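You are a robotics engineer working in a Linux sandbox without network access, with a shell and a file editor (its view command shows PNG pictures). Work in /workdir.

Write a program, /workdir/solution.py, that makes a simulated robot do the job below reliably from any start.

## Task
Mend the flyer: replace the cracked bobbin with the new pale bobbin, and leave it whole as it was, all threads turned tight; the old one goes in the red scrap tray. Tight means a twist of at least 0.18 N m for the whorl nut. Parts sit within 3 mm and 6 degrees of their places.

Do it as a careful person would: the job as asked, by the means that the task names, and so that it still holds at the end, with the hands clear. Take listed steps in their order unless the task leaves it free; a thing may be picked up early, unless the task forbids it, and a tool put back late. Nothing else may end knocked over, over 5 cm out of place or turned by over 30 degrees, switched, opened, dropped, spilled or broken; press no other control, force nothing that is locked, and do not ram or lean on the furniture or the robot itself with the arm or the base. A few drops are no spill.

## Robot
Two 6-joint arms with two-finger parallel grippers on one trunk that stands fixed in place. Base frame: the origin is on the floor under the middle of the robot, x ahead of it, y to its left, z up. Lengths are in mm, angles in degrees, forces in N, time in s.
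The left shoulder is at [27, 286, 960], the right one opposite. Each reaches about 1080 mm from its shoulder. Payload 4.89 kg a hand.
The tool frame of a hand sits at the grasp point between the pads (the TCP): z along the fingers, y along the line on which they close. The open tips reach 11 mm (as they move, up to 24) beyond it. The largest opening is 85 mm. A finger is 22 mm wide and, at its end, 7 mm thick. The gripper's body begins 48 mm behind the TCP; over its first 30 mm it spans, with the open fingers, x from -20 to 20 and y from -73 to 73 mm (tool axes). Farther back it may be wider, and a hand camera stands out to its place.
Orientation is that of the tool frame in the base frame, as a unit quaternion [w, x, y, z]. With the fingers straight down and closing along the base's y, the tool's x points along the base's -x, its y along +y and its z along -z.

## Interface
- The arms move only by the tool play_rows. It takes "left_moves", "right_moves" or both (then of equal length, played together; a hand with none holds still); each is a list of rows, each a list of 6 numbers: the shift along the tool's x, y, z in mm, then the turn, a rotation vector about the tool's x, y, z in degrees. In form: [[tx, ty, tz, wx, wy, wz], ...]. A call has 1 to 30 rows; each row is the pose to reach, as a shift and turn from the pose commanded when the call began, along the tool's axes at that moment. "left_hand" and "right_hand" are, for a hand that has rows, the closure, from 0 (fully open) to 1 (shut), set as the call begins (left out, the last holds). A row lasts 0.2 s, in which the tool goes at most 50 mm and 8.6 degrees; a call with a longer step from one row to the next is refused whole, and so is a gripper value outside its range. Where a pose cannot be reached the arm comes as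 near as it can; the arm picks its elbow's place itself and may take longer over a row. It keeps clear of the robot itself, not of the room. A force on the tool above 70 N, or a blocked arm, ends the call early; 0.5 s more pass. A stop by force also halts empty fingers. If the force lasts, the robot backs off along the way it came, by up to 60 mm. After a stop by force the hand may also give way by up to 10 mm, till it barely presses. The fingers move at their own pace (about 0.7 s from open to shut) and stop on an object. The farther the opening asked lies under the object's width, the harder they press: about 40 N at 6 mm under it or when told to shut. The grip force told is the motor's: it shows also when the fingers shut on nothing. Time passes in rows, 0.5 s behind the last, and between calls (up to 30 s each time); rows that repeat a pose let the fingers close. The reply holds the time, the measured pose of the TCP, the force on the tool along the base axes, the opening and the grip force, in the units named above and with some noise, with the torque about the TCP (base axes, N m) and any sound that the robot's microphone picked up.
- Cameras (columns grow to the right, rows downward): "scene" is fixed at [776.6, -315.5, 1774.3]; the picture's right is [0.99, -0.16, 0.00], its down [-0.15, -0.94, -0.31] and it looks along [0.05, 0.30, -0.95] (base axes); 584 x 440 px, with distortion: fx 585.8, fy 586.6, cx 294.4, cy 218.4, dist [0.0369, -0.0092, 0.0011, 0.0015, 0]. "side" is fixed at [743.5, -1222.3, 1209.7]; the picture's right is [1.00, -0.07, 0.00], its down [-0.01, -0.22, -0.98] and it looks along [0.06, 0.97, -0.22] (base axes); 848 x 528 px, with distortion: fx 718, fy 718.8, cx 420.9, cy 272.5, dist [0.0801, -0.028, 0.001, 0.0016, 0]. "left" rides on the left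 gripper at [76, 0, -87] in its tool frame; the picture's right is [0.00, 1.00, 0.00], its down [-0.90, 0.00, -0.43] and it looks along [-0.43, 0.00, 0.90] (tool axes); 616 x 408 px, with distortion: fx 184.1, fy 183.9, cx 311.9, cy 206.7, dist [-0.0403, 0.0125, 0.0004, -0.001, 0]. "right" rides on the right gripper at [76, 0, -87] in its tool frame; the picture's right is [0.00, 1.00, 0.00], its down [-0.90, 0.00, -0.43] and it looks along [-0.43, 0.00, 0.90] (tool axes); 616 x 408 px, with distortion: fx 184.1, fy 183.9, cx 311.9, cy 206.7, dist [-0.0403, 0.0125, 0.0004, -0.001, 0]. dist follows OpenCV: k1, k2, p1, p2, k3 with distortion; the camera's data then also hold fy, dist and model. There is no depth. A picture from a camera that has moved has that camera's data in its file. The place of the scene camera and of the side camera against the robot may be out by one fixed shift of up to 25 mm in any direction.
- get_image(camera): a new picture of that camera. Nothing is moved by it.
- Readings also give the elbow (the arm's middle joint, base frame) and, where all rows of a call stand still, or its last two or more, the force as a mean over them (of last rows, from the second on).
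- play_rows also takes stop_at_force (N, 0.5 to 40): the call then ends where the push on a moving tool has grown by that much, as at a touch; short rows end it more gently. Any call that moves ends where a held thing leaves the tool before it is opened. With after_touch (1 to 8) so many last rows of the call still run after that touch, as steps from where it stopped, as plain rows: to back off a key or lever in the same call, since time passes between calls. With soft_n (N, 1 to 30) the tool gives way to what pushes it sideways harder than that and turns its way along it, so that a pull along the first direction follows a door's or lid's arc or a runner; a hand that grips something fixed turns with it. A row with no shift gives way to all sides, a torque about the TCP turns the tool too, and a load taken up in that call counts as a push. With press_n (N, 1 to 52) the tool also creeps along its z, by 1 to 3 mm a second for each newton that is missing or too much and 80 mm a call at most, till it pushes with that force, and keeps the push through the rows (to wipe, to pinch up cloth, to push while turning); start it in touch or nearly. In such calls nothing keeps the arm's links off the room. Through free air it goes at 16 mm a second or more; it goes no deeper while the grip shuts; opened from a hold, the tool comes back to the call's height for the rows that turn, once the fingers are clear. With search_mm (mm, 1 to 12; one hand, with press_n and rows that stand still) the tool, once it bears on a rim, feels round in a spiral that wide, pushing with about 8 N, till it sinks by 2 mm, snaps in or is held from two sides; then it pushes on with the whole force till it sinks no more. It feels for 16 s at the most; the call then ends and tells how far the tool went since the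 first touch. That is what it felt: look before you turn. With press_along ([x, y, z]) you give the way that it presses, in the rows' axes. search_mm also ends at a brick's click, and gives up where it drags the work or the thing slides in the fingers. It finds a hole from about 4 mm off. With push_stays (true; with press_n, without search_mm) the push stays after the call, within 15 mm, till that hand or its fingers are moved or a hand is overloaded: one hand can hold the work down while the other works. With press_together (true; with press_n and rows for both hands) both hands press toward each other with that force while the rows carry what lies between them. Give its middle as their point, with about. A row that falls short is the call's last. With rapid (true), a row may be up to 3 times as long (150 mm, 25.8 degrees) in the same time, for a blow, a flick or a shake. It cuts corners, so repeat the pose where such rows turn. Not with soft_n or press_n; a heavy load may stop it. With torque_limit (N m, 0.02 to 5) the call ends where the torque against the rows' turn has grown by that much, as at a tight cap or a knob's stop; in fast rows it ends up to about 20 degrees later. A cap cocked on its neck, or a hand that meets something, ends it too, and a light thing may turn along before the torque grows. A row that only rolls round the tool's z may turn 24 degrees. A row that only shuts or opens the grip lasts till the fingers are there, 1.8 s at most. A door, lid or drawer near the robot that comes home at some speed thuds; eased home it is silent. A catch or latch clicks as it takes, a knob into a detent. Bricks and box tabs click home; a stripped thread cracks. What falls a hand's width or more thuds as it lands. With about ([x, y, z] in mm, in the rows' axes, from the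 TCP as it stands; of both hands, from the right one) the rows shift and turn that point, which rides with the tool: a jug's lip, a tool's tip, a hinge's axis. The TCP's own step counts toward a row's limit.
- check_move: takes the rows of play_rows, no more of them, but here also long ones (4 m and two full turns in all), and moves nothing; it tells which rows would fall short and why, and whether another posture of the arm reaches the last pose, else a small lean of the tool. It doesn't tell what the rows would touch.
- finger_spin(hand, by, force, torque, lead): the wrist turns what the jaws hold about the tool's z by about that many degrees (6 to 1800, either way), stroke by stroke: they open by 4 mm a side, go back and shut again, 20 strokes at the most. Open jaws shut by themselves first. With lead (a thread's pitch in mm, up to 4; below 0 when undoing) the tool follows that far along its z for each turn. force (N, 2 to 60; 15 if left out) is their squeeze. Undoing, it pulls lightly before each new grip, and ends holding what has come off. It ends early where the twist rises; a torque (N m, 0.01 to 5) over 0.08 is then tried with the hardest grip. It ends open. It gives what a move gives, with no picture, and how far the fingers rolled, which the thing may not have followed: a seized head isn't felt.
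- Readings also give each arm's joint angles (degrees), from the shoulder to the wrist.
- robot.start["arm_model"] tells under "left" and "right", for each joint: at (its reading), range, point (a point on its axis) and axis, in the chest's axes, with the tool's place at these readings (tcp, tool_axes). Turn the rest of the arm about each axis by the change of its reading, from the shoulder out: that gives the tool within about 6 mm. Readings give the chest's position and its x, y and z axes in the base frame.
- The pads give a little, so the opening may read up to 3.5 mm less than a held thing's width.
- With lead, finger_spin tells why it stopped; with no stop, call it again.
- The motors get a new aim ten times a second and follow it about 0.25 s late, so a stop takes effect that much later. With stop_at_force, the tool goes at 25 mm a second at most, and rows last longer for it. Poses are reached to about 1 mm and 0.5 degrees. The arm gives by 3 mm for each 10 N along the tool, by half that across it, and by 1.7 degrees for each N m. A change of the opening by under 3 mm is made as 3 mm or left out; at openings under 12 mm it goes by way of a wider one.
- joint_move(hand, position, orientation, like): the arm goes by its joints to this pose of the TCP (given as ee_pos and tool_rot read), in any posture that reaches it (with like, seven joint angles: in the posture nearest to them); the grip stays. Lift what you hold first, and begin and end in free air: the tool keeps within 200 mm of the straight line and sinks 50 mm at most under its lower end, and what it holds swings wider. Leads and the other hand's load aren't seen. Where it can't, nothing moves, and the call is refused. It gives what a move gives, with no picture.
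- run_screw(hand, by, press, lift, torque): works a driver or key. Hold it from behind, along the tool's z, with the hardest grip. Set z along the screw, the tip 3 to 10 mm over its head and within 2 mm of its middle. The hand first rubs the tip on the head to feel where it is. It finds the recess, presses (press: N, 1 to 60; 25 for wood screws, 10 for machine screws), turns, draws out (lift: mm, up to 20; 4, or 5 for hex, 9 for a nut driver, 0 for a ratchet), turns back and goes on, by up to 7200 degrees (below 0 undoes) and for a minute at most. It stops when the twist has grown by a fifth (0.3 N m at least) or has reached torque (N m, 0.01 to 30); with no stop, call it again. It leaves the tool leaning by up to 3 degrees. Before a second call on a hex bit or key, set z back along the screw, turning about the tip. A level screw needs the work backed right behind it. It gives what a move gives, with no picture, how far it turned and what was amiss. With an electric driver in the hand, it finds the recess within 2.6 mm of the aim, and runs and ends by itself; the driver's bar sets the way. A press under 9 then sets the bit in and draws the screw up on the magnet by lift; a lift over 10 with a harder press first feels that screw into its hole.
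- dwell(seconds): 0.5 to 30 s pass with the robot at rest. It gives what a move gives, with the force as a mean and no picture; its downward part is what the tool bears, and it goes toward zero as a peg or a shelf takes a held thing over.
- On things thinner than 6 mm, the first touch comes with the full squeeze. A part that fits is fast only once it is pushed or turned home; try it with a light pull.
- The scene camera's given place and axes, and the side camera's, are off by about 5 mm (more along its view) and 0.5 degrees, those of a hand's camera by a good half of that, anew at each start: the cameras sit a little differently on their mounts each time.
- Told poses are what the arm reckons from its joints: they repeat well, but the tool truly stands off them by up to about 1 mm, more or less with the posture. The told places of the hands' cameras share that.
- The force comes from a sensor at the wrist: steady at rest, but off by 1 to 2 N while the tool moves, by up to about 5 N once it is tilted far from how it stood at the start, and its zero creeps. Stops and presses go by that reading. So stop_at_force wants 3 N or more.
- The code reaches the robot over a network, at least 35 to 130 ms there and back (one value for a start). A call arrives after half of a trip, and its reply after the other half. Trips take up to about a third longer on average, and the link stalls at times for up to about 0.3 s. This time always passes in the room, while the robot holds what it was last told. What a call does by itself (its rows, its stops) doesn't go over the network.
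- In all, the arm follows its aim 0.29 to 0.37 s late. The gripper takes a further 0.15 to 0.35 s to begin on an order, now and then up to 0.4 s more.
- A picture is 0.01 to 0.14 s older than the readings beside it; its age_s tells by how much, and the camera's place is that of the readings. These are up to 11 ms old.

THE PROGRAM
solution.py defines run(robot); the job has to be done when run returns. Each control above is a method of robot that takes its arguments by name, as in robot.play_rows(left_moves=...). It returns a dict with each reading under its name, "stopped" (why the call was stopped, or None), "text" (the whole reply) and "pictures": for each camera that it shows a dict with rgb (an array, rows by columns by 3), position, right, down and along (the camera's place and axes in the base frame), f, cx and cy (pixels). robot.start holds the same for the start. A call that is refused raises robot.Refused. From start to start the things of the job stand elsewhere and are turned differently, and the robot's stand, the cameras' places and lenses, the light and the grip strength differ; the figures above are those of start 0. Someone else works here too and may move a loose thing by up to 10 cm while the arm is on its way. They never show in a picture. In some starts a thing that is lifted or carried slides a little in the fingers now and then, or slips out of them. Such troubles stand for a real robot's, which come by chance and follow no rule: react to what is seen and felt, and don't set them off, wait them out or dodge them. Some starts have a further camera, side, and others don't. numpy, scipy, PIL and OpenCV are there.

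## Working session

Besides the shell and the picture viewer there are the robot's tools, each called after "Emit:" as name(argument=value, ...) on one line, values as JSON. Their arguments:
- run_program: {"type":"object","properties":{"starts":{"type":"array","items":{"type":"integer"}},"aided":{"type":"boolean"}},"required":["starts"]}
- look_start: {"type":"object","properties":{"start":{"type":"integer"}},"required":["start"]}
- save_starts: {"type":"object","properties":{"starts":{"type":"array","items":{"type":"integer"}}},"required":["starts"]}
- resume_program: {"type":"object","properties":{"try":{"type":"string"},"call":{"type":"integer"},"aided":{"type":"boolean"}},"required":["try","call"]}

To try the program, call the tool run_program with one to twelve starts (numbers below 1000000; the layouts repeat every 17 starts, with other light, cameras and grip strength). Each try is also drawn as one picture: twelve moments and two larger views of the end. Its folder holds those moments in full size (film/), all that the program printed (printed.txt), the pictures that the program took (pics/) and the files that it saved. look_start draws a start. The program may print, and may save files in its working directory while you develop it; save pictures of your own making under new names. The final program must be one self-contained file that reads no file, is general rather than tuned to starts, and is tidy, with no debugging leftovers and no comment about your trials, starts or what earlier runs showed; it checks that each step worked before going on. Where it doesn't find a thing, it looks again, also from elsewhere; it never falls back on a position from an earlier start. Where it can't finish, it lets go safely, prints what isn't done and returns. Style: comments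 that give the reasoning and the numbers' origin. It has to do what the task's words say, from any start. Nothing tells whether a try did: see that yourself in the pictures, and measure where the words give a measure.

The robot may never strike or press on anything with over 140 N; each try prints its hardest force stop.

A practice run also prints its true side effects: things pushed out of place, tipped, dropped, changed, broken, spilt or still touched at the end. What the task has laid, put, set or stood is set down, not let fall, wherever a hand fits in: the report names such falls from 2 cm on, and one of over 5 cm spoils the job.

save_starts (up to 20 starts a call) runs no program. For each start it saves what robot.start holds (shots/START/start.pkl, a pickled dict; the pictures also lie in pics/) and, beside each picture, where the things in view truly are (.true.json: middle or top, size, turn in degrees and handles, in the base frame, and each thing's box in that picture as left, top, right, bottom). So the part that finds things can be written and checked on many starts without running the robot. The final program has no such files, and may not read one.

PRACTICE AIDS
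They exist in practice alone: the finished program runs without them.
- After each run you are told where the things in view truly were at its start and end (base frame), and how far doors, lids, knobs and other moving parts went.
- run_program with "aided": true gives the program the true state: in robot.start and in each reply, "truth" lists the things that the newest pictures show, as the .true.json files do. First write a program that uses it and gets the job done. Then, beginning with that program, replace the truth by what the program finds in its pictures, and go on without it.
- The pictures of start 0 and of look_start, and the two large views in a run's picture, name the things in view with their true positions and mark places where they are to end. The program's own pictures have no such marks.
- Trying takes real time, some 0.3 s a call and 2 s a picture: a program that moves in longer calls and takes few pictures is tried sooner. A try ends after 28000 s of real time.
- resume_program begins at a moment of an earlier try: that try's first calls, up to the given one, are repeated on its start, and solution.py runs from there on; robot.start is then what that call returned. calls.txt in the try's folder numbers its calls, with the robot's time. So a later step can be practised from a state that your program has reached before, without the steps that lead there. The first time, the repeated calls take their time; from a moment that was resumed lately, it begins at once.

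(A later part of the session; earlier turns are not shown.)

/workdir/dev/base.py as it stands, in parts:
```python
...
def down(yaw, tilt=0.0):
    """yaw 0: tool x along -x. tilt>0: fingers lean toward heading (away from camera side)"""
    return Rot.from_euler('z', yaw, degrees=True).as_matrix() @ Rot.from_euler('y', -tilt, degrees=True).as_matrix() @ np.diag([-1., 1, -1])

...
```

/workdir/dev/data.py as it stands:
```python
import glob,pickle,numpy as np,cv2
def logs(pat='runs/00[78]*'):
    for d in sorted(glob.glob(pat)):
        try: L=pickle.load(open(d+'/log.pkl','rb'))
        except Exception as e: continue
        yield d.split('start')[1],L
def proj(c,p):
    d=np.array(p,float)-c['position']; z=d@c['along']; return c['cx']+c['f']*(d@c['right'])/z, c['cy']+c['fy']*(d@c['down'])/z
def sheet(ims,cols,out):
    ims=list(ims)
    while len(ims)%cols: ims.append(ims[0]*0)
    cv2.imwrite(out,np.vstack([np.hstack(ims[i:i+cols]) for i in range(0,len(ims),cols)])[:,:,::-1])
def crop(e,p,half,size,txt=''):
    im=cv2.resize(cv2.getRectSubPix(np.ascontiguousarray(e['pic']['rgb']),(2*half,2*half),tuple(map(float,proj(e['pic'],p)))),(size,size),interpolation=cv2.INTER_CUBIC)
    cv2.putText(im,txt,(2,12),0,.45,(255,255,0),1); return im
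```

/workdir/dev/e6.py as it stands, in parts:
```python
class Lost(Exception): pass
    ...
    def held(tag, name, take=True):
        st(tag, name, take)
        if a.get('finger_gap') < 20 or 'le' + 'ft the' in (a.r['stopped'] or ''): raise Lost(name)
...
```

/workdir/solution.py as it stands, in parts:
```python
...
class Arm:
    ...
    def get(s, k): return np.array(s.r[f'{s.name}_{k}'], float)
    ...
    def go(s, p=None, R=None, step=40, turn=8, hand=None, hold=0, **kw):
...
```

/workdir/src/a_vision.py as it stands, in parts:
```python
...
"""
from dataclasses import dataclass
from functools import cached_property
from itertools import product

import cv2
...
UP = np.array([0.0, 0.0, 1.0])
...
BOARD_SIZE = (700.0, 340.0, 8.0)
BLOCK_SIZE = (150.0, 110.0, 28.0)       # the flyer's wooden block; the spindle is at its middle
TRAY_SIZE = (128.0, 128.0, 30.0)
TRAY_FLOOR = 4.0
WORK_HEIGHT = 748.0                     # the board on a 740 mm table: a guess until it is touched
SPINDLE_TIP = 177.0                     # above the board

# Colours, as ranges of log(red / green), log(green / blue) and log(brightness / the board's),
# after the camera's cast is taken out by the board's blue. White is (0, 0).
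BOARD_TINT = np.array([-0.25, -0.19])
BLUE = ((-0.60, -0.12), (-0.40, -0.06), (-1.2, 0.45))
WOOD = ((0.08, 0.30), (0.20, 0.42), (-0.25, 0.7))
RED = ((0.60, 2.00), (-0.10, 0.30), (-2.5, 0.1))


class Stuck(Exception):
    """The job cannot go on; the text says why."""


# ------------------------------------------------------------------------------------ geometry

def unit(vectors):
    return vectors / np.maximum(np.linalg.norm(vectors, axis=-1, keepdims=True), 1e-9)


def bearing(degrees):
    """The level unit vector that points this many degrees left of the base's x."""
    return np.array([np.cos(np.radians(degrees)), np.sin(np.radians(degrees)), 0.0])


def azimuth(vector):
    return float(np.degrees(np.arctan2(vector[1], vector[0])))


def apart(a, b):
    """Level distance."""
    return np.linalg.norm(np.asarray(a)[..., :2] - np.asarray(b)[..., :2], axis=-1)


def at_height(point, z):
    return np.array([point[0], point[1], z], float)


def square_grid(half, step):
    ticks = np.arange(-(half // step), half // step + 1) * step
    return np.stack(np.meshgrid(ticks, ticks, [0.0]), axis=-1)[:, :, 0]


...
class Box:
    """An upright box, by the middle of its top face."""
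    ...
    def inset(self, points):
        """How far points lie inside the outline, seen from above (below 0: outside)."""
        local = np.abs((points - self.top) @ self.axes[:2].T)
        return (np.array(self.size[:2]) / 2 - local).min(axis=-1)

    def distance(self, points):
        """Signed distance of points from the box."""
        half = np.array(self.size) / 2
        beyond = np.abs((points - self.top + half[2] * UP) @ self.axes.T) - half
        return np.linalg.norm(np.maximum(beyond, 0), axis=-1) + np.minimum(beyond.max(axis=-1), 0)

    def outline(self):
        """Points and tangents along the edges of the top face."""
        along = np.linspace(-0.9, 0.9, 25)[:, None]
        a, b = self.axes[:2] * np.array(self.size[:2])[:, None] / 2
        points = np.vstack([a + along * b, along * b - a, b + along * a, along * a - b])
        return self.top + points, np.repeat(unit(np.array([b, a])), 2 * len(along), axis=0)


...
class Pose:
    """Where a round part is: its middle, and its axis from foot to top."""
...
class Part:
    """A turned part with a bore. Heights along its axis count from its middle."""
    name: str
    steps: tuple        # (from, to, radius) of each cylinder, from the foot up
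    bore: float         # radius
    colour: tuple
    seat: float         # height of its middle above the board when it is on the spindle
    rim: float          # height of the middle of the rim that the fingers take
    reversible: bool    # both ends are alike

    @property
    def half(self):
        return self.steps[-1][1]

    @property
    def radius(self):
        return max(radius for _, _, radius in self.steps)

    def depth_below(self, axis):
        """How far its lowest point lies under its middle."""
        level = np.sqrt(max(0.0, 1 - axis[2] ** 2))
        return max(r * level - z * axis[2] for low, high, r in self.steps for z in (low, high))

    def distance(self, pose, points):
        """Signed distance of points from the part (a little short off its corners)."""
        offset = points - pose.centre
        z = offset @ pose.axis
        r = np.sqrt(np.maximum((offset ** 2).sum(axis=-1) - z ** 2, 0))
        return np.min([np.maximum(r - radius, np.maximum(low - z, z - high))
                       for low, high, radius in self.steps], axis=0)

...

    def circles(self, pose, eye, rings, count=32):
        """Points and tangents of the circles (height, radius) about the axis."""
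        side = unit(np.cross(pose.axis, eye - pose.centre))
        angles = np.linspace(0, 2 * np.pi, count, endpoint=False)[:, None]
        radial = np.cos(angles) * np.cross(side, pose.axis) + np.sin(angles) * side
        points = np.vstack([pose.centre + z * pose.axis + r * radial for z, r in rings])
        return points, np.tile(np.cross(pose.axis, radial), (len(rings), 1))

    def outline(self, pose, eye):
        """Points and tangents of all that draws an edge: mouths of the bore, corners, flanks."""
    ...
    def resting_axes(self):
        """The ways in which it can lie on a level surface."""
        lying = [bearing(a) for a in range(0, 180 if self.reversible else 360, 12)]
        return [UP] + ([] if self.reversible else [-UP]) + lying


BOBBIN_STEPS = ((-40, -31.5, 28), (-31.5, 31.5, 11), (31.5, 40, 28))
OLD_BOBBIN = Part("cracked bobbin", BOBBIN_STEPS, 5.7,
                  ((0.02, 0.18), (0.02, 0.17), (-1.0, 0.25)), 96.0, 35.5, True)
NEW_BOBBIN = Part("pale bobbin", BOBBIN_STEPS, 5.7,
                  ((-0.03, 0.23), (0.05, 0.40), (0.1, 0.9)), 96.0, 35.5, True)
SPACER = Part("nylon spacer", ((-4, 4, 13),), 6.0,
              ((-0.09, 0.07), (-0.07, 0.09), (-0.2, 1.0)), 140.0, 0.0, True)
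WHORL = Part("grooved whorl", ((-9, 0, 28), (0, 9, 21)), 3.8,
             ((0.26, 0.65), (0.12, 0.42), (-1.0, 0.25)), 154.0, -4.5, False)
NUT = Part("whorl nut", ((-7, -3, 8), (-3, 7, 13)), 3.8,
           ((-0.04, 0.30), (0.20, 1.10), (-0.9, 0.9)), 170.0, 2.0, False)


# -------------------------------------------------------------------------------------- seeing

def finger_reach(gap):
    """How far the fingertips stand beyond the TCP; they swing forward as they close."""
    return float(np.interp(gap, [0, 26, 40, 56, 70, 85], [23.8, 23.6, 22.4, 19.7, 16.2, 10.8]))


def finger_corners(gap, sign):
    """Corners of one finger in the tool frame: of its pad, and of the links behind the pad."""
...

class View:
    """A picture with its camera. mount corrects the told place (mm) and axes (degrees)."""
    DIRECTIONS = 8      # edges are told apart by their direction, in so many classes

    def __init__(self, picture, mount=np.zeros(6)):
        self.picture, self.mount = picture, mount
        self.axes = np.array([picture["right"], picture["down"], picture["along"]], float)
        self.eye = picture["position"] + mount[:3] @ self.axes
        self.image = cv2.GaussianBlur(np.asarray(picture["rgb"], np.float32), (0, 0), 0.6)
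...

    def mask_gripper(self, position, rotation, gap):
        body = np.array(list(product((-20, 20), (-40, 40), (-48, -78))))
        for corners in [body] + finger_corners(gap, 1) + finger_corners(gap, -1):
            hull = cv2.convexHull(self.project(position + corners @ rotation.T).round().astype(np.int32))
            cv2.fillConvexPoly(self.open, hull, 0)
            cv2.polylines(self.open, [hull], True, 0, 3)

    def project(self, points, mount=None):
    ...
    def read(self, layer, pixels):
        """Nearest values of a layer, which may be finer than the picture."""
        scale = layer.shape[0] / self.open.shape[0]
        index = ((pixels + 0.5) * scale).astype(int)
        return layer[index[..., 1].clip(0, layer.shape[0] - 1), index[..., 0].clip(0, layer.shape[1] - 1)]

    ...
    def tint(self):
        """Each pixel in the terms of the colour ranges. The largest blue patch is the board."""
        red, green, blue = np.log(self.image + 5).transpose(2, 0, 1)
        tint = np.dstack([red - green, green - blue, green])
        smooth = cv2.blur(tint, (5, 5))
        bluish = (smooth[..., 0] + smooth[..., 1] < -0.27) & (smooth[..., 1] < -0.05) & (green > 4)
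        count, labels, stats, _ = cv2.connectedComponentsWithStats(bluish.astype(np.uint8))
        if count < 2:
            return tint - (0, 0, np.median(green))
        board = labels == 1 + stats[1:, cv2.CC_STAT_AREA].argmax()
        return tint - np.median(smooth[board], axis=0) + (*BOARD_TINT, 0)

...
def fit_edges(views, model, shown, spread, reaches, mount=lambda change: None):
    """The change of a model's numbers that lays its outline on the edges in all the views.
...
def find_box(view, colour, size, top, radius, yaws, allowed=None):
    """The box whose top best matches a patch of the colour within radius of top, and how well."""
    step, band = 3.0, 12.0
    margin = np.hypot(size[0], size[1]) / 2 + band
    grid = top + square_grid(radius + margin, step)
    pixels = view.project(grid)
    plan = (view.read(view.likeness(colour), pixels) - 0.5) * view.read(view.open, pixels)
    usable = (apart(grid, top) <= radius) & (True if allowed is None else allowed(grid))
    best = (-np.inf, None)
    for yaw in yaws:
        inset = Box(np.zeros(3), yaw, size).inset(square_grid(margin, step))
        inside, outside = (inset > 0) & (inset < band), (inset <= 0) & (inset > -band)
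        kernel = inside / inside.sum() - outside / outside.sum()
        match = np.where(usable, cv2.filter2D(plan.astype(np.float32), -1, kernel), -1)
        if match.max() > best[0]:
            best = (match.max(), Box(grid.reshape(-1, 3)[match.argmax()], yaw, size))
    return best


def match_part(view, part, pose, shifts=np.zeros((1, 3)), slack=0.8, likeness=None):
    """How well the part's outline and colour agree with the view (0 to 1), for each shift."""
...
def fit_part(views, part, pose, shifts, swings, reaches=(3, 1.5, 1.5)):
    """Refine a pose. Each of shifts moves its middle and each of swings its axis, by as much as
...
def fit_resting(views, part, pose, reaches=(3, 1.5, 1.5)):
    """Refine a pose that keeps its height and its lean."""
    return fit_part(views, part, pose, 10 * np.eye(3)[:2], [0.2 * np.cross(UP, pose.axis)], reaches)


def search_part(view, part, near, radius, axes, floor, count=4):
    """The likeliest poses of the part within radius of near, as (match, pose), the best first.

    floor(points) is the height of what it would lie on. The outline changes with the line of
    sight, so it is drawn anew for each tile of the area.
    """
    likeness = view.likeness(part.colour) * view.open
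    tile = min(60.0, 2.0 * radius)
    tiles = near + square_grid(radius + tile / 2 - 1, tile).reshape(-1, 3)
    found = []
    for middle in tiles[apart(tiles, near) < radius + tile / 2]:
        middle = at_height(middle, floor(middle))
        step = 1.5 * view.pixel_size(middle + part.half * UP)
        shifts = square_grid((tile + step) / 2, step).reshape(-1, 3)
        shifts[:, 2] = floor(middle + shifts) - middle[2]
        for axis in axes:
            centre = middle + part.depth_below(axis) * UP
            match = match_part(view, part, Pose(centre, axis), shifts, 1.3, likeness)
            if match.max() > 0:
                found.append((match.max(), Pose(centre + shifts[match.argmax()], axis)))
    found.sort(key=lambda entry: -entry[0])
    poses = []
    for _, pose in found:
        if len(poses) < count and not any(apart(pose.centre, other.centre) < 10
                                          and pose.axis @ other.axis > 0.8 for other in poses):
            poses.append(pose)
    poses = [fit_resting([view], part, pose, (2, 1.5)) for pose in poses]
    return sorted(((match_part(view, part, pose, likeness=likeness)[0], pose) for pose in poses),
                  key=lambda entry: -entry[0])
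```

View /tmp/m0.png

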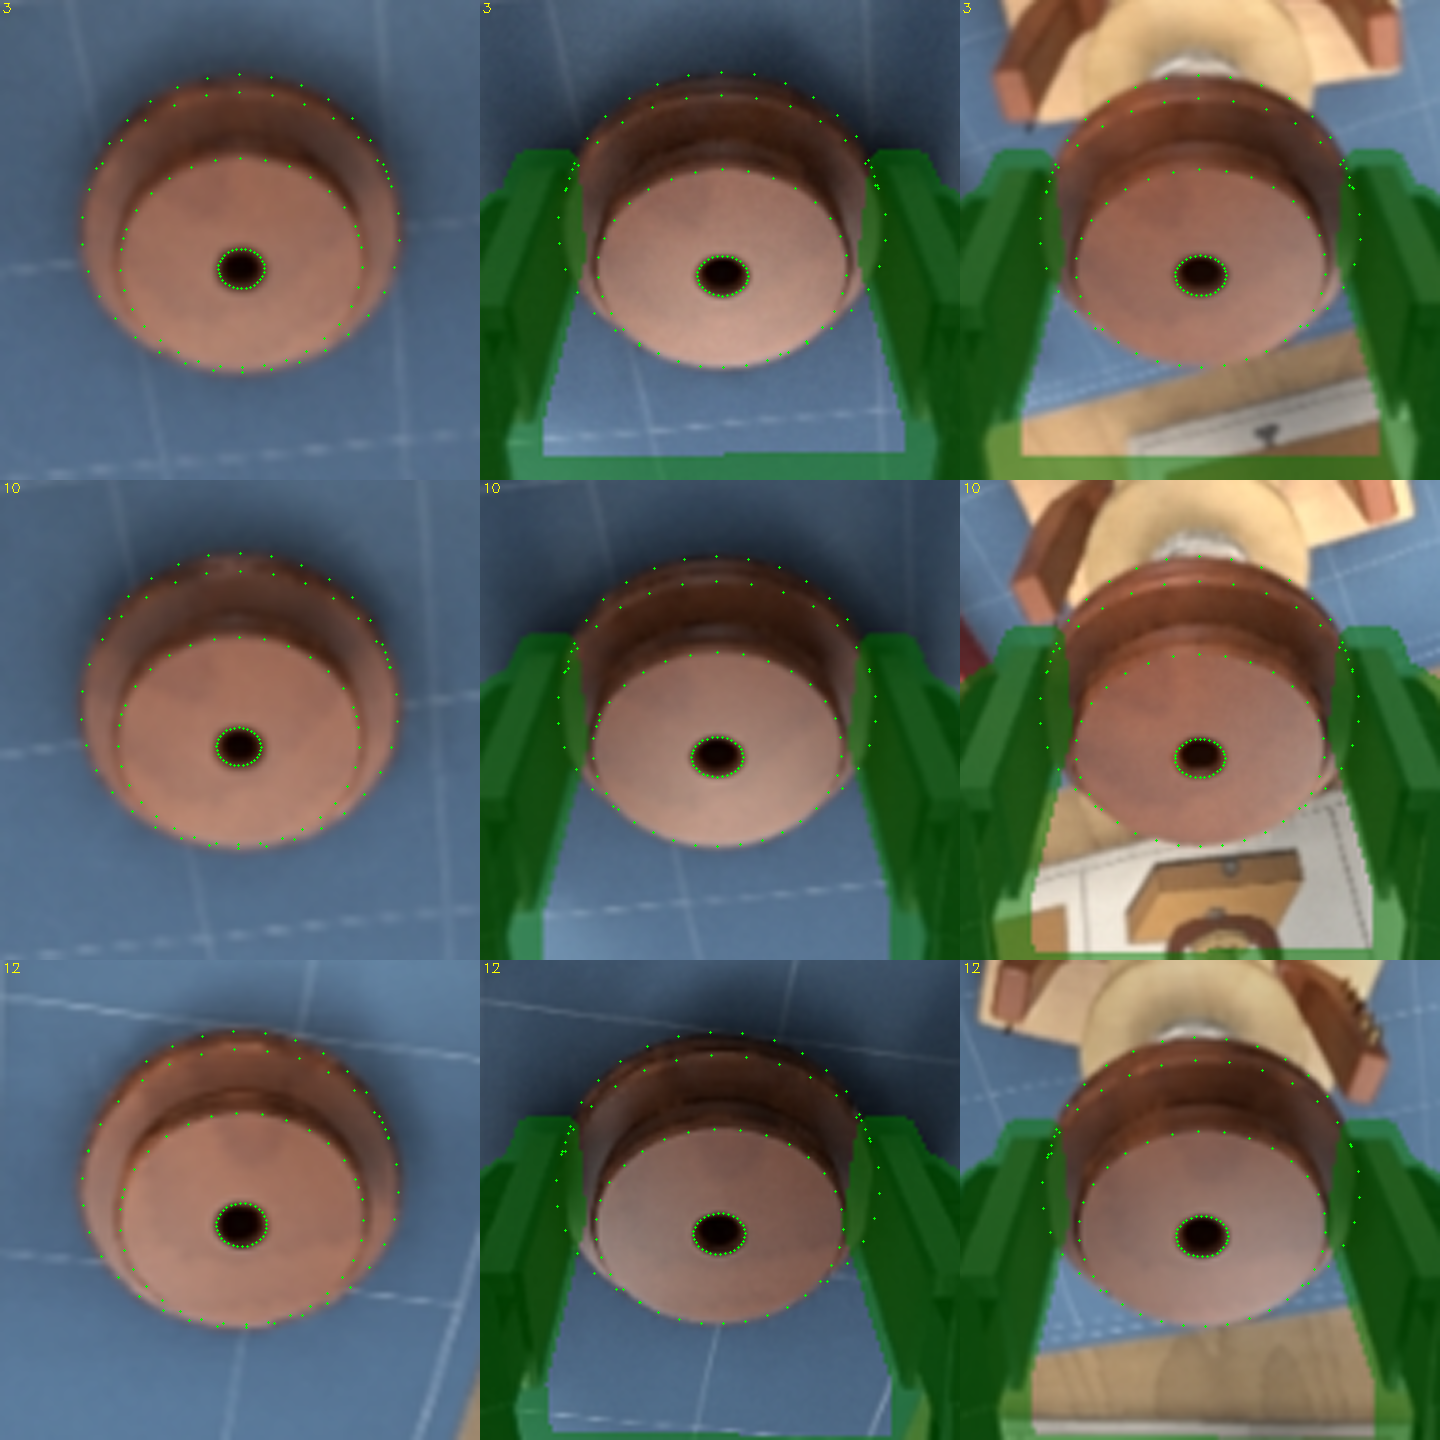

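```bash
cd /workdir && python3 - <<'EOF'
p='src/a_vision.py'; s=open(p).read()
old=s[s.index('BOBBIN_STEPS = '):s.index('# -------------------------------------------------------------------------------------- seeing')]
new='''BOBBIN_STEPS = ((-40, -31.5, 28), (-31.5, 31.5, 11), (31.5, 40, 28))
OLD_BOBBIN = Part("cracked bobbin", BOBBIN_STEPS, bore=5.7, seat=96, rim=35.5, bite=11, reversible=True,
                  colour=((0.02, 0.18), (0.02, 0.17), (-1.0, 0.25)))
NEW_BOBBIN = Part("pale bobbin", BOBBIN_STEPS, bore=5.7, seat=96, rim=35.5, bite=11, reversible=True,
                  colour=((-0.03, 0.23), (0.05, 0.40), (0.0, 0.9)))
SPACER = Part("nylon spacer", ((-4, 4, 12.9),), bore=5.8, seat=140, rim=0, bite=2.5, reversible=True,
              colour=((-0.09, 0.07), (-0.07, 0.09), (-0.2, 1.0)))
WHORL = Part("grooved whorl", ((-9, -2, 28), (-2, 9, 20.4)), bore=3.8, seat=154, rim=-4.5, bite=3,
             reversible=False, colour=((0.26, 0.65), (0.12, 0.42), (-1.0, 0.25)))
NUT = Part("whorl nut", ((-7, -3, 8), (-3, 7, 12.6)), bore=3.8, seat=170, rim=2, bite=6,
           reversible=False, colour=((-0.04, 0.30), (0.20, 1.10), (-0.9, 0.9)))


'''
s=s.replace(old,new)
s=s.replace('''    reversible: bool    # both ends are alike
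''','''    bite: float         # how far the fingertips go past that: they stay 1.5 mm or more off its foot
    reversible: bool    # both ends are alike
''')
s=s.replace('''    def mask_gripper(self, position, rotation, gap):
        body = np.array(list(product((-20, 20), (-40, 40), (-48, -78))))
        for corners in [body] + finger_corners(gap, 1) + finger_corners(gap, -1):
            hull = cv2.convexHull(self.project(position + corners @ rotation.T).round().astype(np.int32))
            cv2.fillConvexPoly(self.open, hull, 0)
            cv2.polylines(self.open, [hull], True, 0, 3)
''','''    def mask(self, corners):
        """Leave out what lies behind the convex body with these corners."""
        hull = cv2.convexHull(self.project(corners).round().astype(np.int32))
        cv2.fillConvexPoly(self.open, hull, 0)
        cv2.polylines(self.open, [hull], True, 0, 3)
''')
old=s[s.index('def finger_reach('):s.index('class View:')]
s=s.replace(old,'')
s=s.replace('''class Stuck(Exception):
    """The job cannot go on; the text says why."""
''','''class Stuck(Exception):
    """The job cannot go on; the text says why."""


class Setback(Exception):
    """A step has failed in a way that a new look and another try may mend."""
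''')
open(p,'w').write(s)
EOF
cat > src/b_hand.py <<'EOF'


# -------------------------------------------------------------------------------------- moving

def finger_reach(gap):
    """How far the fingertips stand beyond the TCP; they swing forward as they close."""
    return float(np.interp(gap, [0, 26, 40, 56, 70, 85], [23.8, 23.6, 22.4, 19.7, 16.2, 10.8]))


def gripper_pieces(gap):
    """Corners of the gripper's convex pieces in the tool frame: two pads, two links, the body."""
    tip, inner = finger_reach(gap), gap / 2
    pad = list(product((-11, 11), (inner, inner + 7), (tip, tip - 38)))
    link = [(x * side, y, z) for side in (-1, 1) for x, y, z in (
        (11, inner + 8, tip - 12), (13, inner + 22, tip - 40), (13, inner, tip - 38),
        (20, max(inner + 31, 62), -55), (20, 73, -78), (20, 10, -78))]
    body = np.array(list(product((-20, 20), (-40, 40), (-48, -78))))
    return [np.array(piece) * (1, side, 1) for piece in (pad, link) for side in (-1, 1)] + [body]


@lru_cache
def hand_spheres(gap):
    """The whole hand as spheres (x, y, z, radius) in the tool frame."""
    points = np.vstack([(piece[:, None] + piece).reshape(-1, 3) / 2 for piece in gripper_pieces(gap)])
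    housing = [(0, 0, -110, 42), (0, 0, -150, 45), (0, 0, -190, 45), (45, 0, -110, 20)]
    camera = [(76, y, -97, 22) for y in (-22, 0, 22)]
    return np.vstack([np.pad(np.unique(points, axis=0), ((0, 0), (0, 1))), housing, camera])


def tool_pose(pose, held, closing):
    """The tool's position and rotation at which a part, held so, is at pose."""
    def frame(axis, across):
        normal = unit(np.cross(axis, across))
        return np.column_stack([axis, np.cross(normal, axis), normal])

    rotation = frame(pose.axis, closing) @ frame(held.axis, np.eye(3)[1]).T
    return pose.centre - rotation @ held.centre, rotation


class Hand:
    """One arm with its gripper and camera."""
    # From the arm model: upper arm and forearm together, then the wrist's three links.
    STRETCH, SIDEWAYS, KNUCKLE, TOOL = 817.0, 134.0, 100.0, 242.0
    ROLL_LIMIT = 166.0      # the last joint turns 175 either way
    OPEN = 85.0

    def __init__(self, robot, side):
        self.robot, self.side, self.reply = robot, side, robot.start
        self.sign = 1 if side == "left" else -1
        self.shoulder = np.add(robot.start["chest position"], robot.start["arm_model"][side]["point"][0])
        self.mount, self.calibrated = np.zeros(6), False
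        self.load, self.held = None, None       # the part in the fingers, and its pose in the tool frame

    def reading(self, name):
        return np.array(self.reply[f"{self.side}_{name}"], float)

    @property
    def position(self):
        return self.reading("ee_pos")

    @property
    def rotation(self):
        return Rotation.from_quat(np.roll(self.reading("tool_rot"), -1)).as_matrix()

    @property
    def gap(self):
        return float(self.reading("finger_gap"))

    @property
    def load_pose(self):
        return Pose(self.position + self.rotation @ self.held.centre, self.rotation @ self.held.axis)

    def hold(self, part, pose):
        """Note that the fingers have shut on the part, which is at pose."""
        self.load = part
        self.held = Pose((pose.centre - self.position) @ self.rotation, pose.axis @ self.rotation)
        self.check_load()

    def check_load(self):
        part = self.load
        if part and (abs(self.gap - 2 * part.radius) > 5 or self.reading("grip_force") < 5
                     or "left the tool" in (self.reply["stopped"] or "")):
            self.load = None
            raise Setback(f"the {part.name} is not in the fingers")

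    def wrist(self, position, pointing):
        """The wrist's three joints, from the tool back, and the axis of the middle one.

        That axis shrinks from unit length to zero as the wrist nears its singular posture.
        """
        last = position - self.TOOL * pointing
        swing = np.degrees(np.arcsin(min(1.0, self.SIDEWAYS / apart(last, self.shoulder))))
        across = bearing(azimuth(last - self.shoulder) + self.sign * swing + 90)
        bend = np.cross(pointing, across)
        middle = last - self.KNUCKLE * unit(bend)
        return np.array([last, middle, middle + self.sign * self.SIDEWAYS * across]), bend

    def slack(self, position, pointing=-UP):
        """How far the arm is from being stretched, folded up or singular there."""
        joints, bend = self.wrist(position, pointing)
        span = np.linalg.norm(joints[2] - self.shoulder)
        return min(self.STRETCH - span, span - 190, 1000 * (np.linalg.norm(bend) - 0.45))

    def roll(self, position, rotation):
        """The last joint's angle at a pose, about the tool's z."""
        bend = self.wrist(position, rotation[:, 2])[1]
        return float(np.degrees(np.arctan2(bend @ rotation[:, 1], -bend @ rotation[:, 0])))

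    def rolled(self, position, roll, pointing=-UP):
        """The rotation with that angle; at 0 the camera is on the side of the shoulder."""
        back = -unit(self.wrist(position, pointing)[1])
        x = Rotation.from_rotvec(roll * pointing, degrees=True).apply(back)
        return np.column_stack([x, np.cross(pointing, x), pointing])

    def within_reach(self, position):
        """The nearest place at that height where the hand can point straight down."""
        outward = bearing(azimuth(position - self.shoulder))
        places = (position + shift * outward for shift in sorted(range(-900, 400, 10), key=abs))
        return next(place for place in places if self.slack(place) > 20)

    def play(self, rows, gap=None, **options):
        """Play rows; True if a touch or a torque that was asked for has ended them."""
        options[f"{self.side}_moves"] = np.asarray(rows, float).tolist()
        if gap is not None:
            options[f"{self.side}_hand"] = float(np.clip(1 - gap / self.OPEN, 0, 1))
        self.reply = self.robot.play_rows(**options)
        self.check_load()
        stopped = self.reply["stopped"]
        if stopped and "asked" not in stopped:
            raise Setback(f"the {self.side} arm was stopped: {stopped}")
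        return bool(stopped)

    def grip(self, gap):
        self.load = None
        self.play([np.zeros(6)], gap)

    def move(self, position, rotation=None, step=45.0, **options):
        """Go in a straight line; True if a touch has ended the move.

        The last joint goes straight from its angle to the new one, so it never meets its limits.
        """
        start, before = self.position, self.rotation
        after = before if rotation is None else rotation
        swing = Rotation.align_vectors([after[:, 2]], [before[:, 2]])[0].as_rotvec()
        rolls = self.roll(start, before), self.roll(position, after)
        for rows in count(int(np.linalg.norm(position - start) / step) + 1):
            shares = np.linspace(0, 1, rows + 1)
            points = start + np.outer(shares, position - start)
            pointing = Rotation.from_rotvec(np.outer(shares, swing)).apply(before[:, 2])
            frames = Rotation.from_matrix(
                list(map(self.rolled, points, np.interp(shares, (0, 1), rolls), pointing)))
            if np.degrees((frames[:-1].inv() * frames[1:]).magnitude()).max() < 8.4:
                break
            if rows > 300:
                raise Stuck(f"the {self.side} arm has no smooth way to {position.round()}")
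        for first in range(0, rows, 20):        # 20 rows turn by less than half a turn
            these, origin = slice(first + 1, first + 21), frames[first].inv()
            if self.play(np.hstack([origin.apply(points[these] - points[first]),
                                    (origin * frames[these]).as_rotvec(degrees=True)]), **options):
                return True
            if np.linalg.norm(self.position - points[these][-1]) > 8:
                raise Setback(f"the {self.side} arm fell short of {position.round()}")
        return False

    def settle(self, position, rotation, **options):
        """Move, and take out the error that a long move leaves."""
        self.move(position, rotation, **options)
        if np.linalg.norm(self.position - position) > 0.5:
            self.move(position, rotation)

    def feel(self, position, rotation=None, step=2.0, force=4.0):
        """Creep toward a place; True at a touch. Rows of 2 mm overrun it by 3 mm, or 10 N."""
        return self.move(position, rotation, step, stop_at_force=force)

    def twist(self, angle, step=23.5, lead=0.0, **options):
        """Roll about the tool's z, and advance by lead for each turn."""
        angles = np.linspace(0, angle, int(np.ceil(abs(angle) / step)) + 1)[1:]
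        return self.play([(0, 0, lead * a / 360, 0, 0, a) for a in angles], **options)

    def look(self, past_load=True):
        """A view from the hand's camera, without the gripper and, if wanted, without its load."""
        view = View(self.robot.get_image(camera=self.side)["pictures"][self.side], self.mount)
        for piece in gripper_pieces(self.gap):
            view.mask(self.position + piece @ self.rotation.T)
        if self.load and past_load:
            view.mask(self.load.outline(self.load_pose, view.eye)[0])
        return view
EOF
python3 - <<'EOF'
import pickle,numpy as np
s=pickle.load(open('/workdir/shots/0/start.pkl','rb'))
print(s.keys()); print(s['arm_model']['right'])
EOF
```

```text
dict_keys(['stopped', 'text', 'clock', 'left_ee_pos', 'left_tool_rot', 'left_contact_force', 'left_moment', 'left_finger_gap', 'left_grip_force', 'left_joint angles', 'left_elbow', 'right_ee_pos', 'right_tool_rot', 'right_contact_force', 'right_moment', 'right_finger_gap', 'right_grip_force', 'right_joint angles', 'right_elbow', 'chest position', 'chest axes', 'pictures', 'arm_model'])
{'at': [0.33, -3.62, 0.0, 101.08, 97.42, 89.99, 0.34], 'range': [[-170.0, 170.0], [-95.0, 112.0], [0.0, 0.0], [2.0, 164.0], [-66.0, 273.0], [-170.0, 170.0], [-175.0, 175.0]], 'point': [[60.0, -420.0, 0.0], [59.2, -282.0, 0.0], [59.2, -282.0, 0.0], [33.1, -413.2, 424.2], [421.8, -410.9, 373.2], [421.1, -283.9, 373.2], [521.0, -283.3, 273.1]], 'axis': [[0.0, 0.0, 1.0], [-0.0058, 1.0, 0.0], [0.0, 0.0, 0.0], [-0.0058, 1.0, 0.0], [0.0058, -1.0, 0.0], [-1.0, -0.0058, 0.0008], [-0.0008, 0.0002, -1.0]], 'slides': [False, False, False, False, False, False, False], 'tcp': [520.9, -283.3, 131.1], 'tool_axes': [[-1.0, 0.0001, 0.0008], [0.0001, 1.0, 0.0002], [-0.0008, 0.0002, -1.0]]}
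```

```bash
cd /workdir && cat > src/c_bench.py <<'EOF'


# ------------------------------------------------------------------------------- the workplace

class Bench:
    """What is known of the workplace, and the choices that follow from it."""

    def __init__(self, board, flyer, tray):
        self.board, self.flyer, self.tray = board, flyer, tray
        self.stack = [OLD_BOBBIN, SPACER, WHORL, NUT]       # the parts on the spindle
        self.loose = {}                                     # the poses of those that lie about

    @classmethod
    def seen_in(cls, view):
        """The bench if the view shows board, flyer and tray, else None."""
        middle = view.eye + view.axes[2] * (WORK_HEIGHT - view.eye[2]) / view.axes[2][2]
        board = find_box(view, BLUE, BOARD_SIZE, middle, 450, range(0, 180, 2))
        if not board:
            return None
        flyer, tray = (find_box(view, colour, size, board.top + size[2] * UP, 380, range(0, 180, 4),
                                lambda points: board.inset(points) > 0)
                       for colour, size in ((WOOD, BLOCK_SIZE), (RED, TRAY_SIZE)))
        if not (flyer and tray):
            return None
        bench = cls(board, flyer, tray)
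        for match, pose in search_part(view, NEW_BOBBIN, board.top, 400, [UP], lambda _: bench.level)[:1]:
            if match > SURE:
                bench.loose[NEW_BOBBIN] = pose
        return bench

    @property
    def level(self):
        return self.board.top[2]

    def set_level(self, level):
        rise = level - self.level
        for point in [self.board.top, self.flyer.top, self.tray.top] + [p.centre for p in self.loose.values()]:
            point[2] += rise

    def on_spindle(self, height):
        return at_height(self.flyer.top, self.level + height)

    def seat(self, part):
        return Pose(self.on_spindle(part.seat), UP)

    @property
    def poses(self):
        return {part: self.seat(part) for part in self.stack} | self.loose

    def forget(self, part):
        self.stack = [other for other in self.stack if other is not part]
        self.loose.pop(part, None)

    def floor(self, points, margin=0.0):
        """The height of block, tray floor, board or table under the points."""
        over = [box.inset(points) > -margin for box in (self.flyer, self.tray, self.board)]
        return self.level + np.select(over, [BLOCK_SIZE[2], TRAY_FLOOR, 0], -BOARD_SIZE[2])

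    def resting(self, part, point, axis=UP, above=0.0):
        return Pose(at_height(point, self.floor(point) + part.depth_below(axis) + above), axis)

    def room(self, points, but=None):
        """The distance of the points from all that stands on the board, but for one part."""
        fixed = [Box(self.on_spindle(top), self.flyer.yaw, size).distance(points) for top, size in FLYER_BULK]
        walls = np.maximum(np.abs(self.tray.inset(points) - 2) - 2, points[..., 2] - self.tray.top[2])
        parts = [part.distance(pose, points) for part, pose in self.poses.items() if part is not but]
        return np.min(fixed + [walls] + parts, axis=0)

    def before_leaflet(self, points, part, pose):
        """The distance of the points from the leaflet, wherever it may stand.

        It stands 25 mm or more behind the board, and behind the part, and leans back by 25 degrees.
        """
        back = self.board.axes[1] * np.sign(self.board.axes[1] @ self.board.top)
        foot = max(self.board.top @ back + BOARD_SIZE[1] / 2 + 25, pose.centre @ back + part.radius + 4)
        lean = np.radians(25)
        return (foot - points @ back) * np.cos(lean) + (points[..., 2] - self.level) * np.sin(lean)

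    def in_sight(self, points, eye):
        rays = points[:, None] + np.arange(6.0, 220, 4)[:, None] * unit(eye - points)[:, None]
        return self.room(rays).min(axis=1) > 0

    def track(self, box, colour, views):
        """Follow a box, which may have been moved by 100 mm; False if the views don't show it."""
        found = (find_box(view, colour, box.size, box.top, 130, box.yaw + np.arange(-40, 41, 4))
                 for view in views)
        rough = next(filter(None, found), None)
        if not rough:
            return False

        def moved(change):
            return Box(rough.top + (*change[:2], 0), rough.yaw + change[2], box.size)

        fine = moved(fit_edges(views, lambda change, view: moved(change).outline(),
                               lambda change, view, points: self.in_sight(points, view.eye),
                               np.array([10, 10, 5]), (5, 3, 1.5, 1.5)))
        box.top, box.yaw = fine.top, fine.yaw
        return True

    def find(self, part, views, near):
        """The part's pose, if two of the views agree on it within 200 mm of near; else None."""
        guesses = [self.seat(part)]
        for view in views:
            guesses += [pose for _, pose in search_part(view, part, near, 200, part.resting_axes(), self.floor)]
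        best, found = SURE, None
        for guess in guesses:
            pose = self.settled(part, fit_part(views, part, guess, 10 * np.eye(3), 0.2 * np.eye(3)))
            match = sorted(match_part(view, part, pose)[0] for view in views)[-2]
            if match > best:
                best, found = match, pose
        return found

    def settled(self, part, pose):
        """The pose, made exact if the part lies flat or on its side within what pictures can tell."""
        axis = -pose.axis if part.reversible and pose.axis[2] < 0 else pose.axis
        doubt = 2.5 / np.hypot(part.radius, part.half)
        for exact in (UP, -UP, bearing(azimuth(axis))):
            if np.linalg.norm(axis - exact) < doubt:
                rest = self.resting(part, pose.centre, exact)
                return rest if abs(rest.centre[2] - pose.centre[2]) < 4 else Pose(pose.centre, exact)
        return Pose(pose.centre, axis)

    def free_spot(self, part, hands):
        """A spot on the board with room around it, off the edges and in reach of the hands."""
        spots = self.board.top + square_grid(350, 15).reshape(-1, 3)
        spots = spots[self.board.inset(spots) > 45]
        slack = np.array([min(hand.slack(spot + 285 * UP) for hand in hands) for spot in spots])
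        room = self.room(spots + 4 * UP, part)
        merit = (np.minimum(room, 110) + 3 * np.minimum(room, 70) + 3 * np.minimum(slack, 20)
                 + 0.6 * np.minimum(self.board.inset(spots), 130) - 0.1 * apart(spots, self.flyer.top))
        return spots[merit.argmax()]

    def ease(self, hand, part, pose, position, rotation):
        """How well the hand can get to a tool pose at the part: the more the better; 0 if not."""
        pointing, roll = rotation[:, 2], abs(hand.roll(position, rotation))
        back = position - STANDOFF * pointing
        way = [position, (position + back) / 2, back, at_height(back, max(back[2], self.travel_height(part)))]
        slack = min(hand.slack(place, pointing) for place in way)
        if slack < 12 or roll > Hand.ROLL_LIMIT:
            return 0.0
        spheres = hand_spheres(part.opening)
        points = np.array([np.vstack([place + spheres[:, :3] @ rotation.T, hand.wrist(place, pointing)[0]])
                           for place in way])
        radii = np.append(spheres[:, 3], [65] * 3)
        if (points[..., 2] - radii - self.floor(points, 2)).min() < 1:
            return 0.0
        room = (np.minimum(self.room(points, part), self.before_leaflet(points, part, pose)) - radii).min()
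        return 0.0 if room < 2.5 else min(room, 25) + min(slack, 200) / 20 + (180 - roll) / 20

    def approach(self, hand, part, pose, held):
        """The best tool pose for the part at pose, held so, or None. The fingers close level."""
        upright = abs(pose.axis[2]) > 0.999
        closings = range(0, 360, 15) if upright else azimuth(pose.axis) + np.array([-90, 90])
        choices = [tool_pose(pose, held, bearing(closing)) for closing in closings]
        ease = [self.ease(hand, part, pose, *choice) if choice[1][2, 2] < -0.4 else 0 for choice in choices]
        return choices[np.argmax(ease)] if max(ease) > 0 else None

    def plan(self, part, goals, hands, steepest=180):
        """A hand, a hold and one of the goals such that the part can be taken and put there."""
        pose = self.poses[part]
        for hand, held in product(hands, holds(part, pose.lean, steepest)):
            if self.approach(hand, part, pose, held):
                for goal in goals:
                    if self.approach(hand, part, goal, held):
                        return hand, held, goal
        return None

    def travel_height(self, load=None):
        """The height of the TCP at which the hand and its load pass over the spindle."""
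        return self.level + SPINDLE_TIP + max(60, 25 + 2 * load.half if load else 0)


def holds(part, lean=0.0, steepest=180):
    """Ways to hold a part that leans so, as its pose in the tool frame; upright fingers first.

    A hand that leans keeps its lower corner off the floor by taking the rim with that corner.
    """
    pitches = sorted(range(-steepest, steepest + 1, 10), key=lambda pitch: abs(abs(pitch) - lean))
    for pitch, bite, shift in product(pitches, (part.bite, part.bite / 2), (0, -6, 6)):
        axis = np.array([np.sin(np.radians(pitch)), 0, -np.cos(np.radians(pitch))])
        rim = np.array([shift, 0, finger_reach(2 * part.radius) - bite])
        yield Pose(rim - part.rim * axis, axis)
EOF
cat > src/d_job.py <<'EOF'


# ------------------------------------------------------------------------------------- the job

class Job:
    """The steps of the job. The main hand does all work at the spindle."""

    def __init__(self, robot):
        self.robot = robot
        self.hands = [Hand(robot, side) for side in ("right", "left")]      # the main hand first
        self.out = list(self.hands)                                         # those that aren't parked
        self.bench = None

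    @property
    def main(self):
        return self.hands[0]

    # Getting about

    def travel(self, hand, position, rotation=None, gap=None, alone=True):
        """Go up, across and down to a pose, once the other hand is out of the way."""
        if alone:
            self.park(but=hand)
        if hand not in self.out:
            self.out.append(hand)
        height = self.bench.travel_height(hand.load) if self.bench else hand.position[2]
        rotation = hand.rolled(position, 0) if rotation is None else rotation
        if hand.position[2] < height - 3:
            hand.move(at_height(hand.position, height))
        hand.move(at_height(position, max(height, position[2])), rotation, gap=gap)
        if position[2] < height:
            hand.move(position, rotation)

    def park(self, but=None):
        for hand in [hand for hand in self.out if hand is not but]:
            self.travel(hand, PARKED * (1, hand.sign, 1), alone=False)
            self.out.remove(hand)

    def look_from(self, hand, position):
        self.travel(hand, hand.within_reach(position), gap=Hand.OPEN)
        return hand.look()

    def look_around(self, hand, position):
        """Four views from around a place: the camera stands 76 mm off the wrist's axis."""
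        position = hand.within_reach(position)
        self.travel(hand, position, hand.rolled(position, -135), Hand.OPEN)
        views = [hand.look()]
        for _ in range(3):
            hand.twist(90)
            views.append(hand.look())
        return views

    # Finding things

    def wide_views(self):
        """Views of the whole workplace: the scene camera's, then the hands' from several places."""
        self.park()
        yield View(self.robot.get_image(camera="scene")["pictures"]["scene"])
        for (x, y), hand in product(((450, 150), (650, 350), (400, 500), (650, 0)), self.hands):
            yield self.look_from(hand, np.array([x, y * hand.sign, PARKED[2]]))

    def survey(self):
        """Find the things, feel the height of the board and calibrate the main hand's camera."""
        bench = self.bench = next(filter(None, map(Bench.seen_in, self.wide_views())), None)
        if not bench:
            raise Stuck("the board with the flyer and the tray is nowhere to be seen")
        self.hands.sort(key=lambda hand: -hand.slack(bench.on_spindle(SPINDLE_TIP + 25)))
        hand = self.main
        spot = bench.free_spot(None, [hand]) + finger_reach(0) * UP
        self.travel(hand, spot + 30 * UP, gap=0)
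        if not hand.feel(spot - 50 * UP):
            raise Stuck("the board is not where it seems to be")
        bench.set_level(hand.position[2] - finger_reach(0))
        self.calibrate(hand)
        if NEW_BOBBIN not in bench.loose:
            self.locate(NEW_BOBBIN)

    def calibrate(self, hand):
        """Find how the camera truly sits on the hand, from the flyer as it is seen from all sides.

        The main hand does so first, and finds the flyer's exact place with it.
        """
        bench, first = self.bench, hand is self.main
        views = [self.look_from(hand, bench.on_spindle(300))]
        if first:
            if not bench.track(bench.flyer, WOOD, views):
                self.find_again(bench.flyer, WOOD, "flyer")
        views += self.look_around(hand, bench.on_spindle(SPINDLE_TIP + 30))
        flyer, mount = bench.flyer, hand.mount

        def model(change, view):
            block = Box(flyer.top + change[6:9], flyer.yaw + change[9], BLOCK_SIZE)
            nut = Pose(bench.on_spindle(NUT.seat) + (*change[6:8], 0), UP)
            return [np.vstack(pair) for pair in zip(
                block.outline(), NUT.circles(nut, view.eye, [(NUT.half, NUT.radius), (NUT.half, NUT.bore)]))]

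        def shown(change, view, points):
            return np.where(points[:, 2] > bench.level + NUT.seat, first, bench.in_sight(points, view.eye))

        spread = np.array([3, 3, 3, 0.3, 0.3, 0.3] + ([5, 5, 1, 3] if first else [0.01] * 4))
        change = fit_edges(views, model, shown, spread, (7, 5, 4, 2.5, 1.5, 1.5), lambda c: mount + c[:6])
        hand.mount, hand.calibrated = mount + change[:6], True
        if first:
            flyer.top, flyer.yaw = flyer.top + (*change[6:8], 0), flyer.yaw + change[9]
            for view in views:
                view.mount = hand.mount
            if np.median([match_part(view, NUT, bench.seat(NUT)) for view in views]) < LIKELY:
                raise Stuck("the flyer's nut is not where it should be")
            bench.track(bench.board, BLUE, views)

    def find_again(self, box, colour, name):
        """Look for a box from above its last place, and then from farther off."""
        above = at_height(box.top, self.bench.travel_height())
        if not (self.bench.track(box, colour, [self.look_from(self.main, above)])
                or self.bench.track(box, colour, self.look_around(self.main, above + 100 * UP))):
            raise Stuck(f"the {name} is nowhere to be seen")

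    def search_near(self, part, near):
        bench = self.bench
        above = at_height(near, bench.travel_height())
        hand = min(self.hands, key=lambda hand: max(60, apart(hand.within_reach(above), above)))
        if not hand.calibrated:
            self.calibrate(hand)
        views = self.look_around(hand, above)
        for box, colour in ((bench.flyer, WOOD), (bench.tray, RED)):
            if apart(box.top, hand.position) < 200:
                bench.track(box, colour, views)
        return bench.find(part, views, near)

    def locate(self, part):
        """Find a part that has fallen or been moved: first under the hand, then all over."""
        bench, last = self.bench, self.out[-1].position
        bench.forget(part)
        places = [bench.board.top + (along, across, 0) @ bench.board.axes
                  for along, across in product((-280, 0, 280), (-110, 110))]
        for near in [last] + sorted(places, key=lambda place: apart(place, last)):
            pose = self.search_near(part, near)
            if pose and apart(pose.centre, near) > 120:
                pose = self.search_near(part, pose.centre)
            if pose and apart(pose.centre, bench.flyer.top) < part.bore:
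                bench.stack.append(part)
                return
            if pose:
                bench.loose[part] = pose
                return
        raise Stuck(f"the {part.name} is nowhere to be seen")

    def watch_flyer(self, hand):
        if not self.bench.track(self.bench.flyer, WOOD, [hand.look()]):
            raise Setback("the flyer is not under the hand")

    def watch_part(self, hand, part, pose):
        """The pose of a part that lies just before the fingers, from a new picture."""
        view = hand.look()
        ways_up = [pose.axis] if part.reversible else [pose.axis, -pose.axis]
        found = [entry for axis in ways_up for entry in search_part(
            view, part, pose.centre, 30, [axis], lambda _, a=axis: pose.centre[2] - part.depth_below(a))]
        match, seen = max(found, key=lambda entry: entry[0], default=(0, None))
        if match < LIKELY:
            raise Setback(f"the {part.name} is not where it was")
        return seen

    # Taking and putting

    def approach(self, hand, part, pose, held):
        choice = self.bench.approach(hand, part, pose, held)
        if not choice:
            raise Setback(f"the hand has no room with the {part.name}")
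        return choice

    def pick(self, hand, part, held):
        """Take a part. False if it turns out to lie the other way up, which needs another plan."""
        bench = self.bench
        if not hand.calibrated:
            self.calibrate(hand)
        pose = bench.poses[part]
        position, rotation = self.approach(hand, part, pose, held)
        hover = position - STANDOFF * rotation[:, 2]
        if part in bench.stack:
            self.travel(hand, at_height(hover, bench.travel_height()), rotation, part.opening)
            self.watch_flyer(hand)
        else:
            self.travel(hand, hover, rotation, part.opening)
            bench.loose[part] = self.watch_part(hand, part, pose)
            if bench.loose[part].axis @ pose.axis < 0:
                return False
        pose = bench.poses[part]
        position, rotation = tool_pose(pose, held, rotation[:, 1])
        hand.move(position - STANDOFF * rotation[:, 2], rotation)
        if hand.feel(position, rotation, step=4, force=5):
            raise Setback(f"the fingers met something on their way to the {part.name}")
        if part is NUT and part in bench.stack:
            self.unscrew()
        else:
            hand.grip(0)
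            hand.hold(part, pose)
            if part in bench.loose:     # the fingers have pushed it to their middle
                hand.hold(part, fit_resting([hand.look(past_load=False)], part, pose))
                hand.move(position - STANDOFF * rotation[:, 2], step=15)
        bench.forget(part)
        return True

    def lift_off(self, hand):
        """Draw the load off the spindle, if it is on it, without lifting the flyer (10 N)."""
        bench, pose = self.bench, hand.load_pose
        rise = bench.level + SPINDLE_TIP + 5 + hand.load.half - pose.centre[2]
        if rise < 0 or apart(pose.centre, bench.flyer.top) > 10:
            return
        target = hand.position + rise * UP
        for _ in range(6):
            if not hand.feel(target, step=5, force=7):
                return
            target = target + 0.5 * unit(at_height(hand.reading("contact_force"), 0))
        raise Stuck(f"the {hand.load.name} jams on the spindle")

    def let_go(self, hand, gap):
        hand.grip(gap)
        hand.move(hand.position - STANDOFF * hand.rotation[:, 2], step=15)

    def set_down(self, hand, goal):
        """Carry the load to a goal just above the floor, lower it till it touches and let go."""
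        part = hand.load
        self.lift_off(hand)
        position, rotation = self.approach(hand, part, goal, hand.held)
        self.travel(hand, position, rotation)
        if not hand.feel(position - (LANDING + 12) * UP, force=3):
            raise Setback(f"nothing bears the {part.name} where it should")
        pose = self.bench.resting(part, hand.load_pose.centre, goal.axis)
        if hand.load_pose.centre[2] > goal.centre[2]:
            raise Setback(f"something is in the way of the {part.name}")
        self.let_go(hand, part.opening)
        self.bench.loose[part] = self.watch_part(hand, part, pose)

    def hand_over(self, giver):
        """Pass the load to the other hand, which takes it from its top, with the fingers crosswise."""
        bench, part = self.bench, giver.load
        taker, held = next(hand for hand in self.hands if hand is not giver), next(holds(part))
        if not taker.calibrated:
            self.calibrate(taker)
        best = (0, None, None, None)
        for heading, spin, side in product(range(30, 151, 10), range(0, 360, 45), (-1, 1)):
            pose = Pose(MEETING, bearing(heading * taker.sign))
            closing = Rotation.from_rotvec(spin * pose.axis, degrees=True).apply(UP)
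            giving = tool_pose(pose, giver.held, closing)
            taking = tool_pose(pose, held, side * np.cross(pose.axis, closing))
            ease = min(bench.ease(giver, part, pose, *giving), bench.ease(taker, part, pose, *taking))
            best = max(best, (ease, pose, giving, taking), key=lambda entry: entry[0])
        ease, pose, giving, taking = best
        if not ease:
            raise Setback("the hands cannot meet")
        position, rotation = taking
        self.travel(giver, *giving)
        self.travel(taker, position + 120 * pose.axis, rotation, part.opening, alone=False)
        giver.settle(*giving)
        taker.move(position + 25 * pose.axis, rotation)
        if taker.feel(position, rotation):
            taker.move(position + 120 * pose.axis, rotation)
            raise Setback("the hands touched each other")
        taker.grip(0)
        taker.hold(part, pose)
        giver.grip(part.opening)
        giver.move(giver.position - 120 * giver.rotation[:, 2], step=25)
        return taker

    def put_aside(self, hand):
        """Set the load down on a free spot: upright if the hand can, else as near to that as may be."""
        bench, part = self.bench, hand.load
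        spot = bench.free_spot(part, self.hands)
        for axis in part.resting_axes() + [-UP]:
            goal = bench.resting(part, spot, axis, LANDING)
            if bench.approach(hand, part, goal, hand.held):
                self.set_down(hand, goal)
                return
        raise Stuck(f"there is no place for the {part.name}")

    def rearrange(self, part):
        """Bring a part that lies badly or far off a step nearer to standing in both hands' reach."""
        bench = self.bench
        spot, pose = bench.free_spot(part, self.hands), bench.poses[part]
        ends = [pose, Pose(pose.centre, -pose.axis)] if part.reversible and pose.lean > 45 else [pose]
        for axes, end in product(([UP], part.resting_axes()), ends):
            if part in bench.loose:
                bench.loose[part] = end
            plan = bench.plan(part, [bench.resting(part, spot, axis, LANDING) for axis in axes], self.hands)
            if plan:
                hand, held, _ = plan
                if self.pick(hand, part, held):
                    upside_down = not part.reversible and held.axis[2] > 0.45
                    self.put_aside(self.hand_over(hand) if upside_down else hand)
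                return
        raise Stuck(f"the {part.name} lies where no hand can take it")

    def fetch(self, part, goal, hands, exact=False):
        """Take a part so that it can be put at the goal; gives the hand that holds it.

        Only a part taken standing, by a hand that leans little, sits in the fingers exactly.
        """
        for _ in range(5):
            standing = self.bench.poses[part].lean < 1
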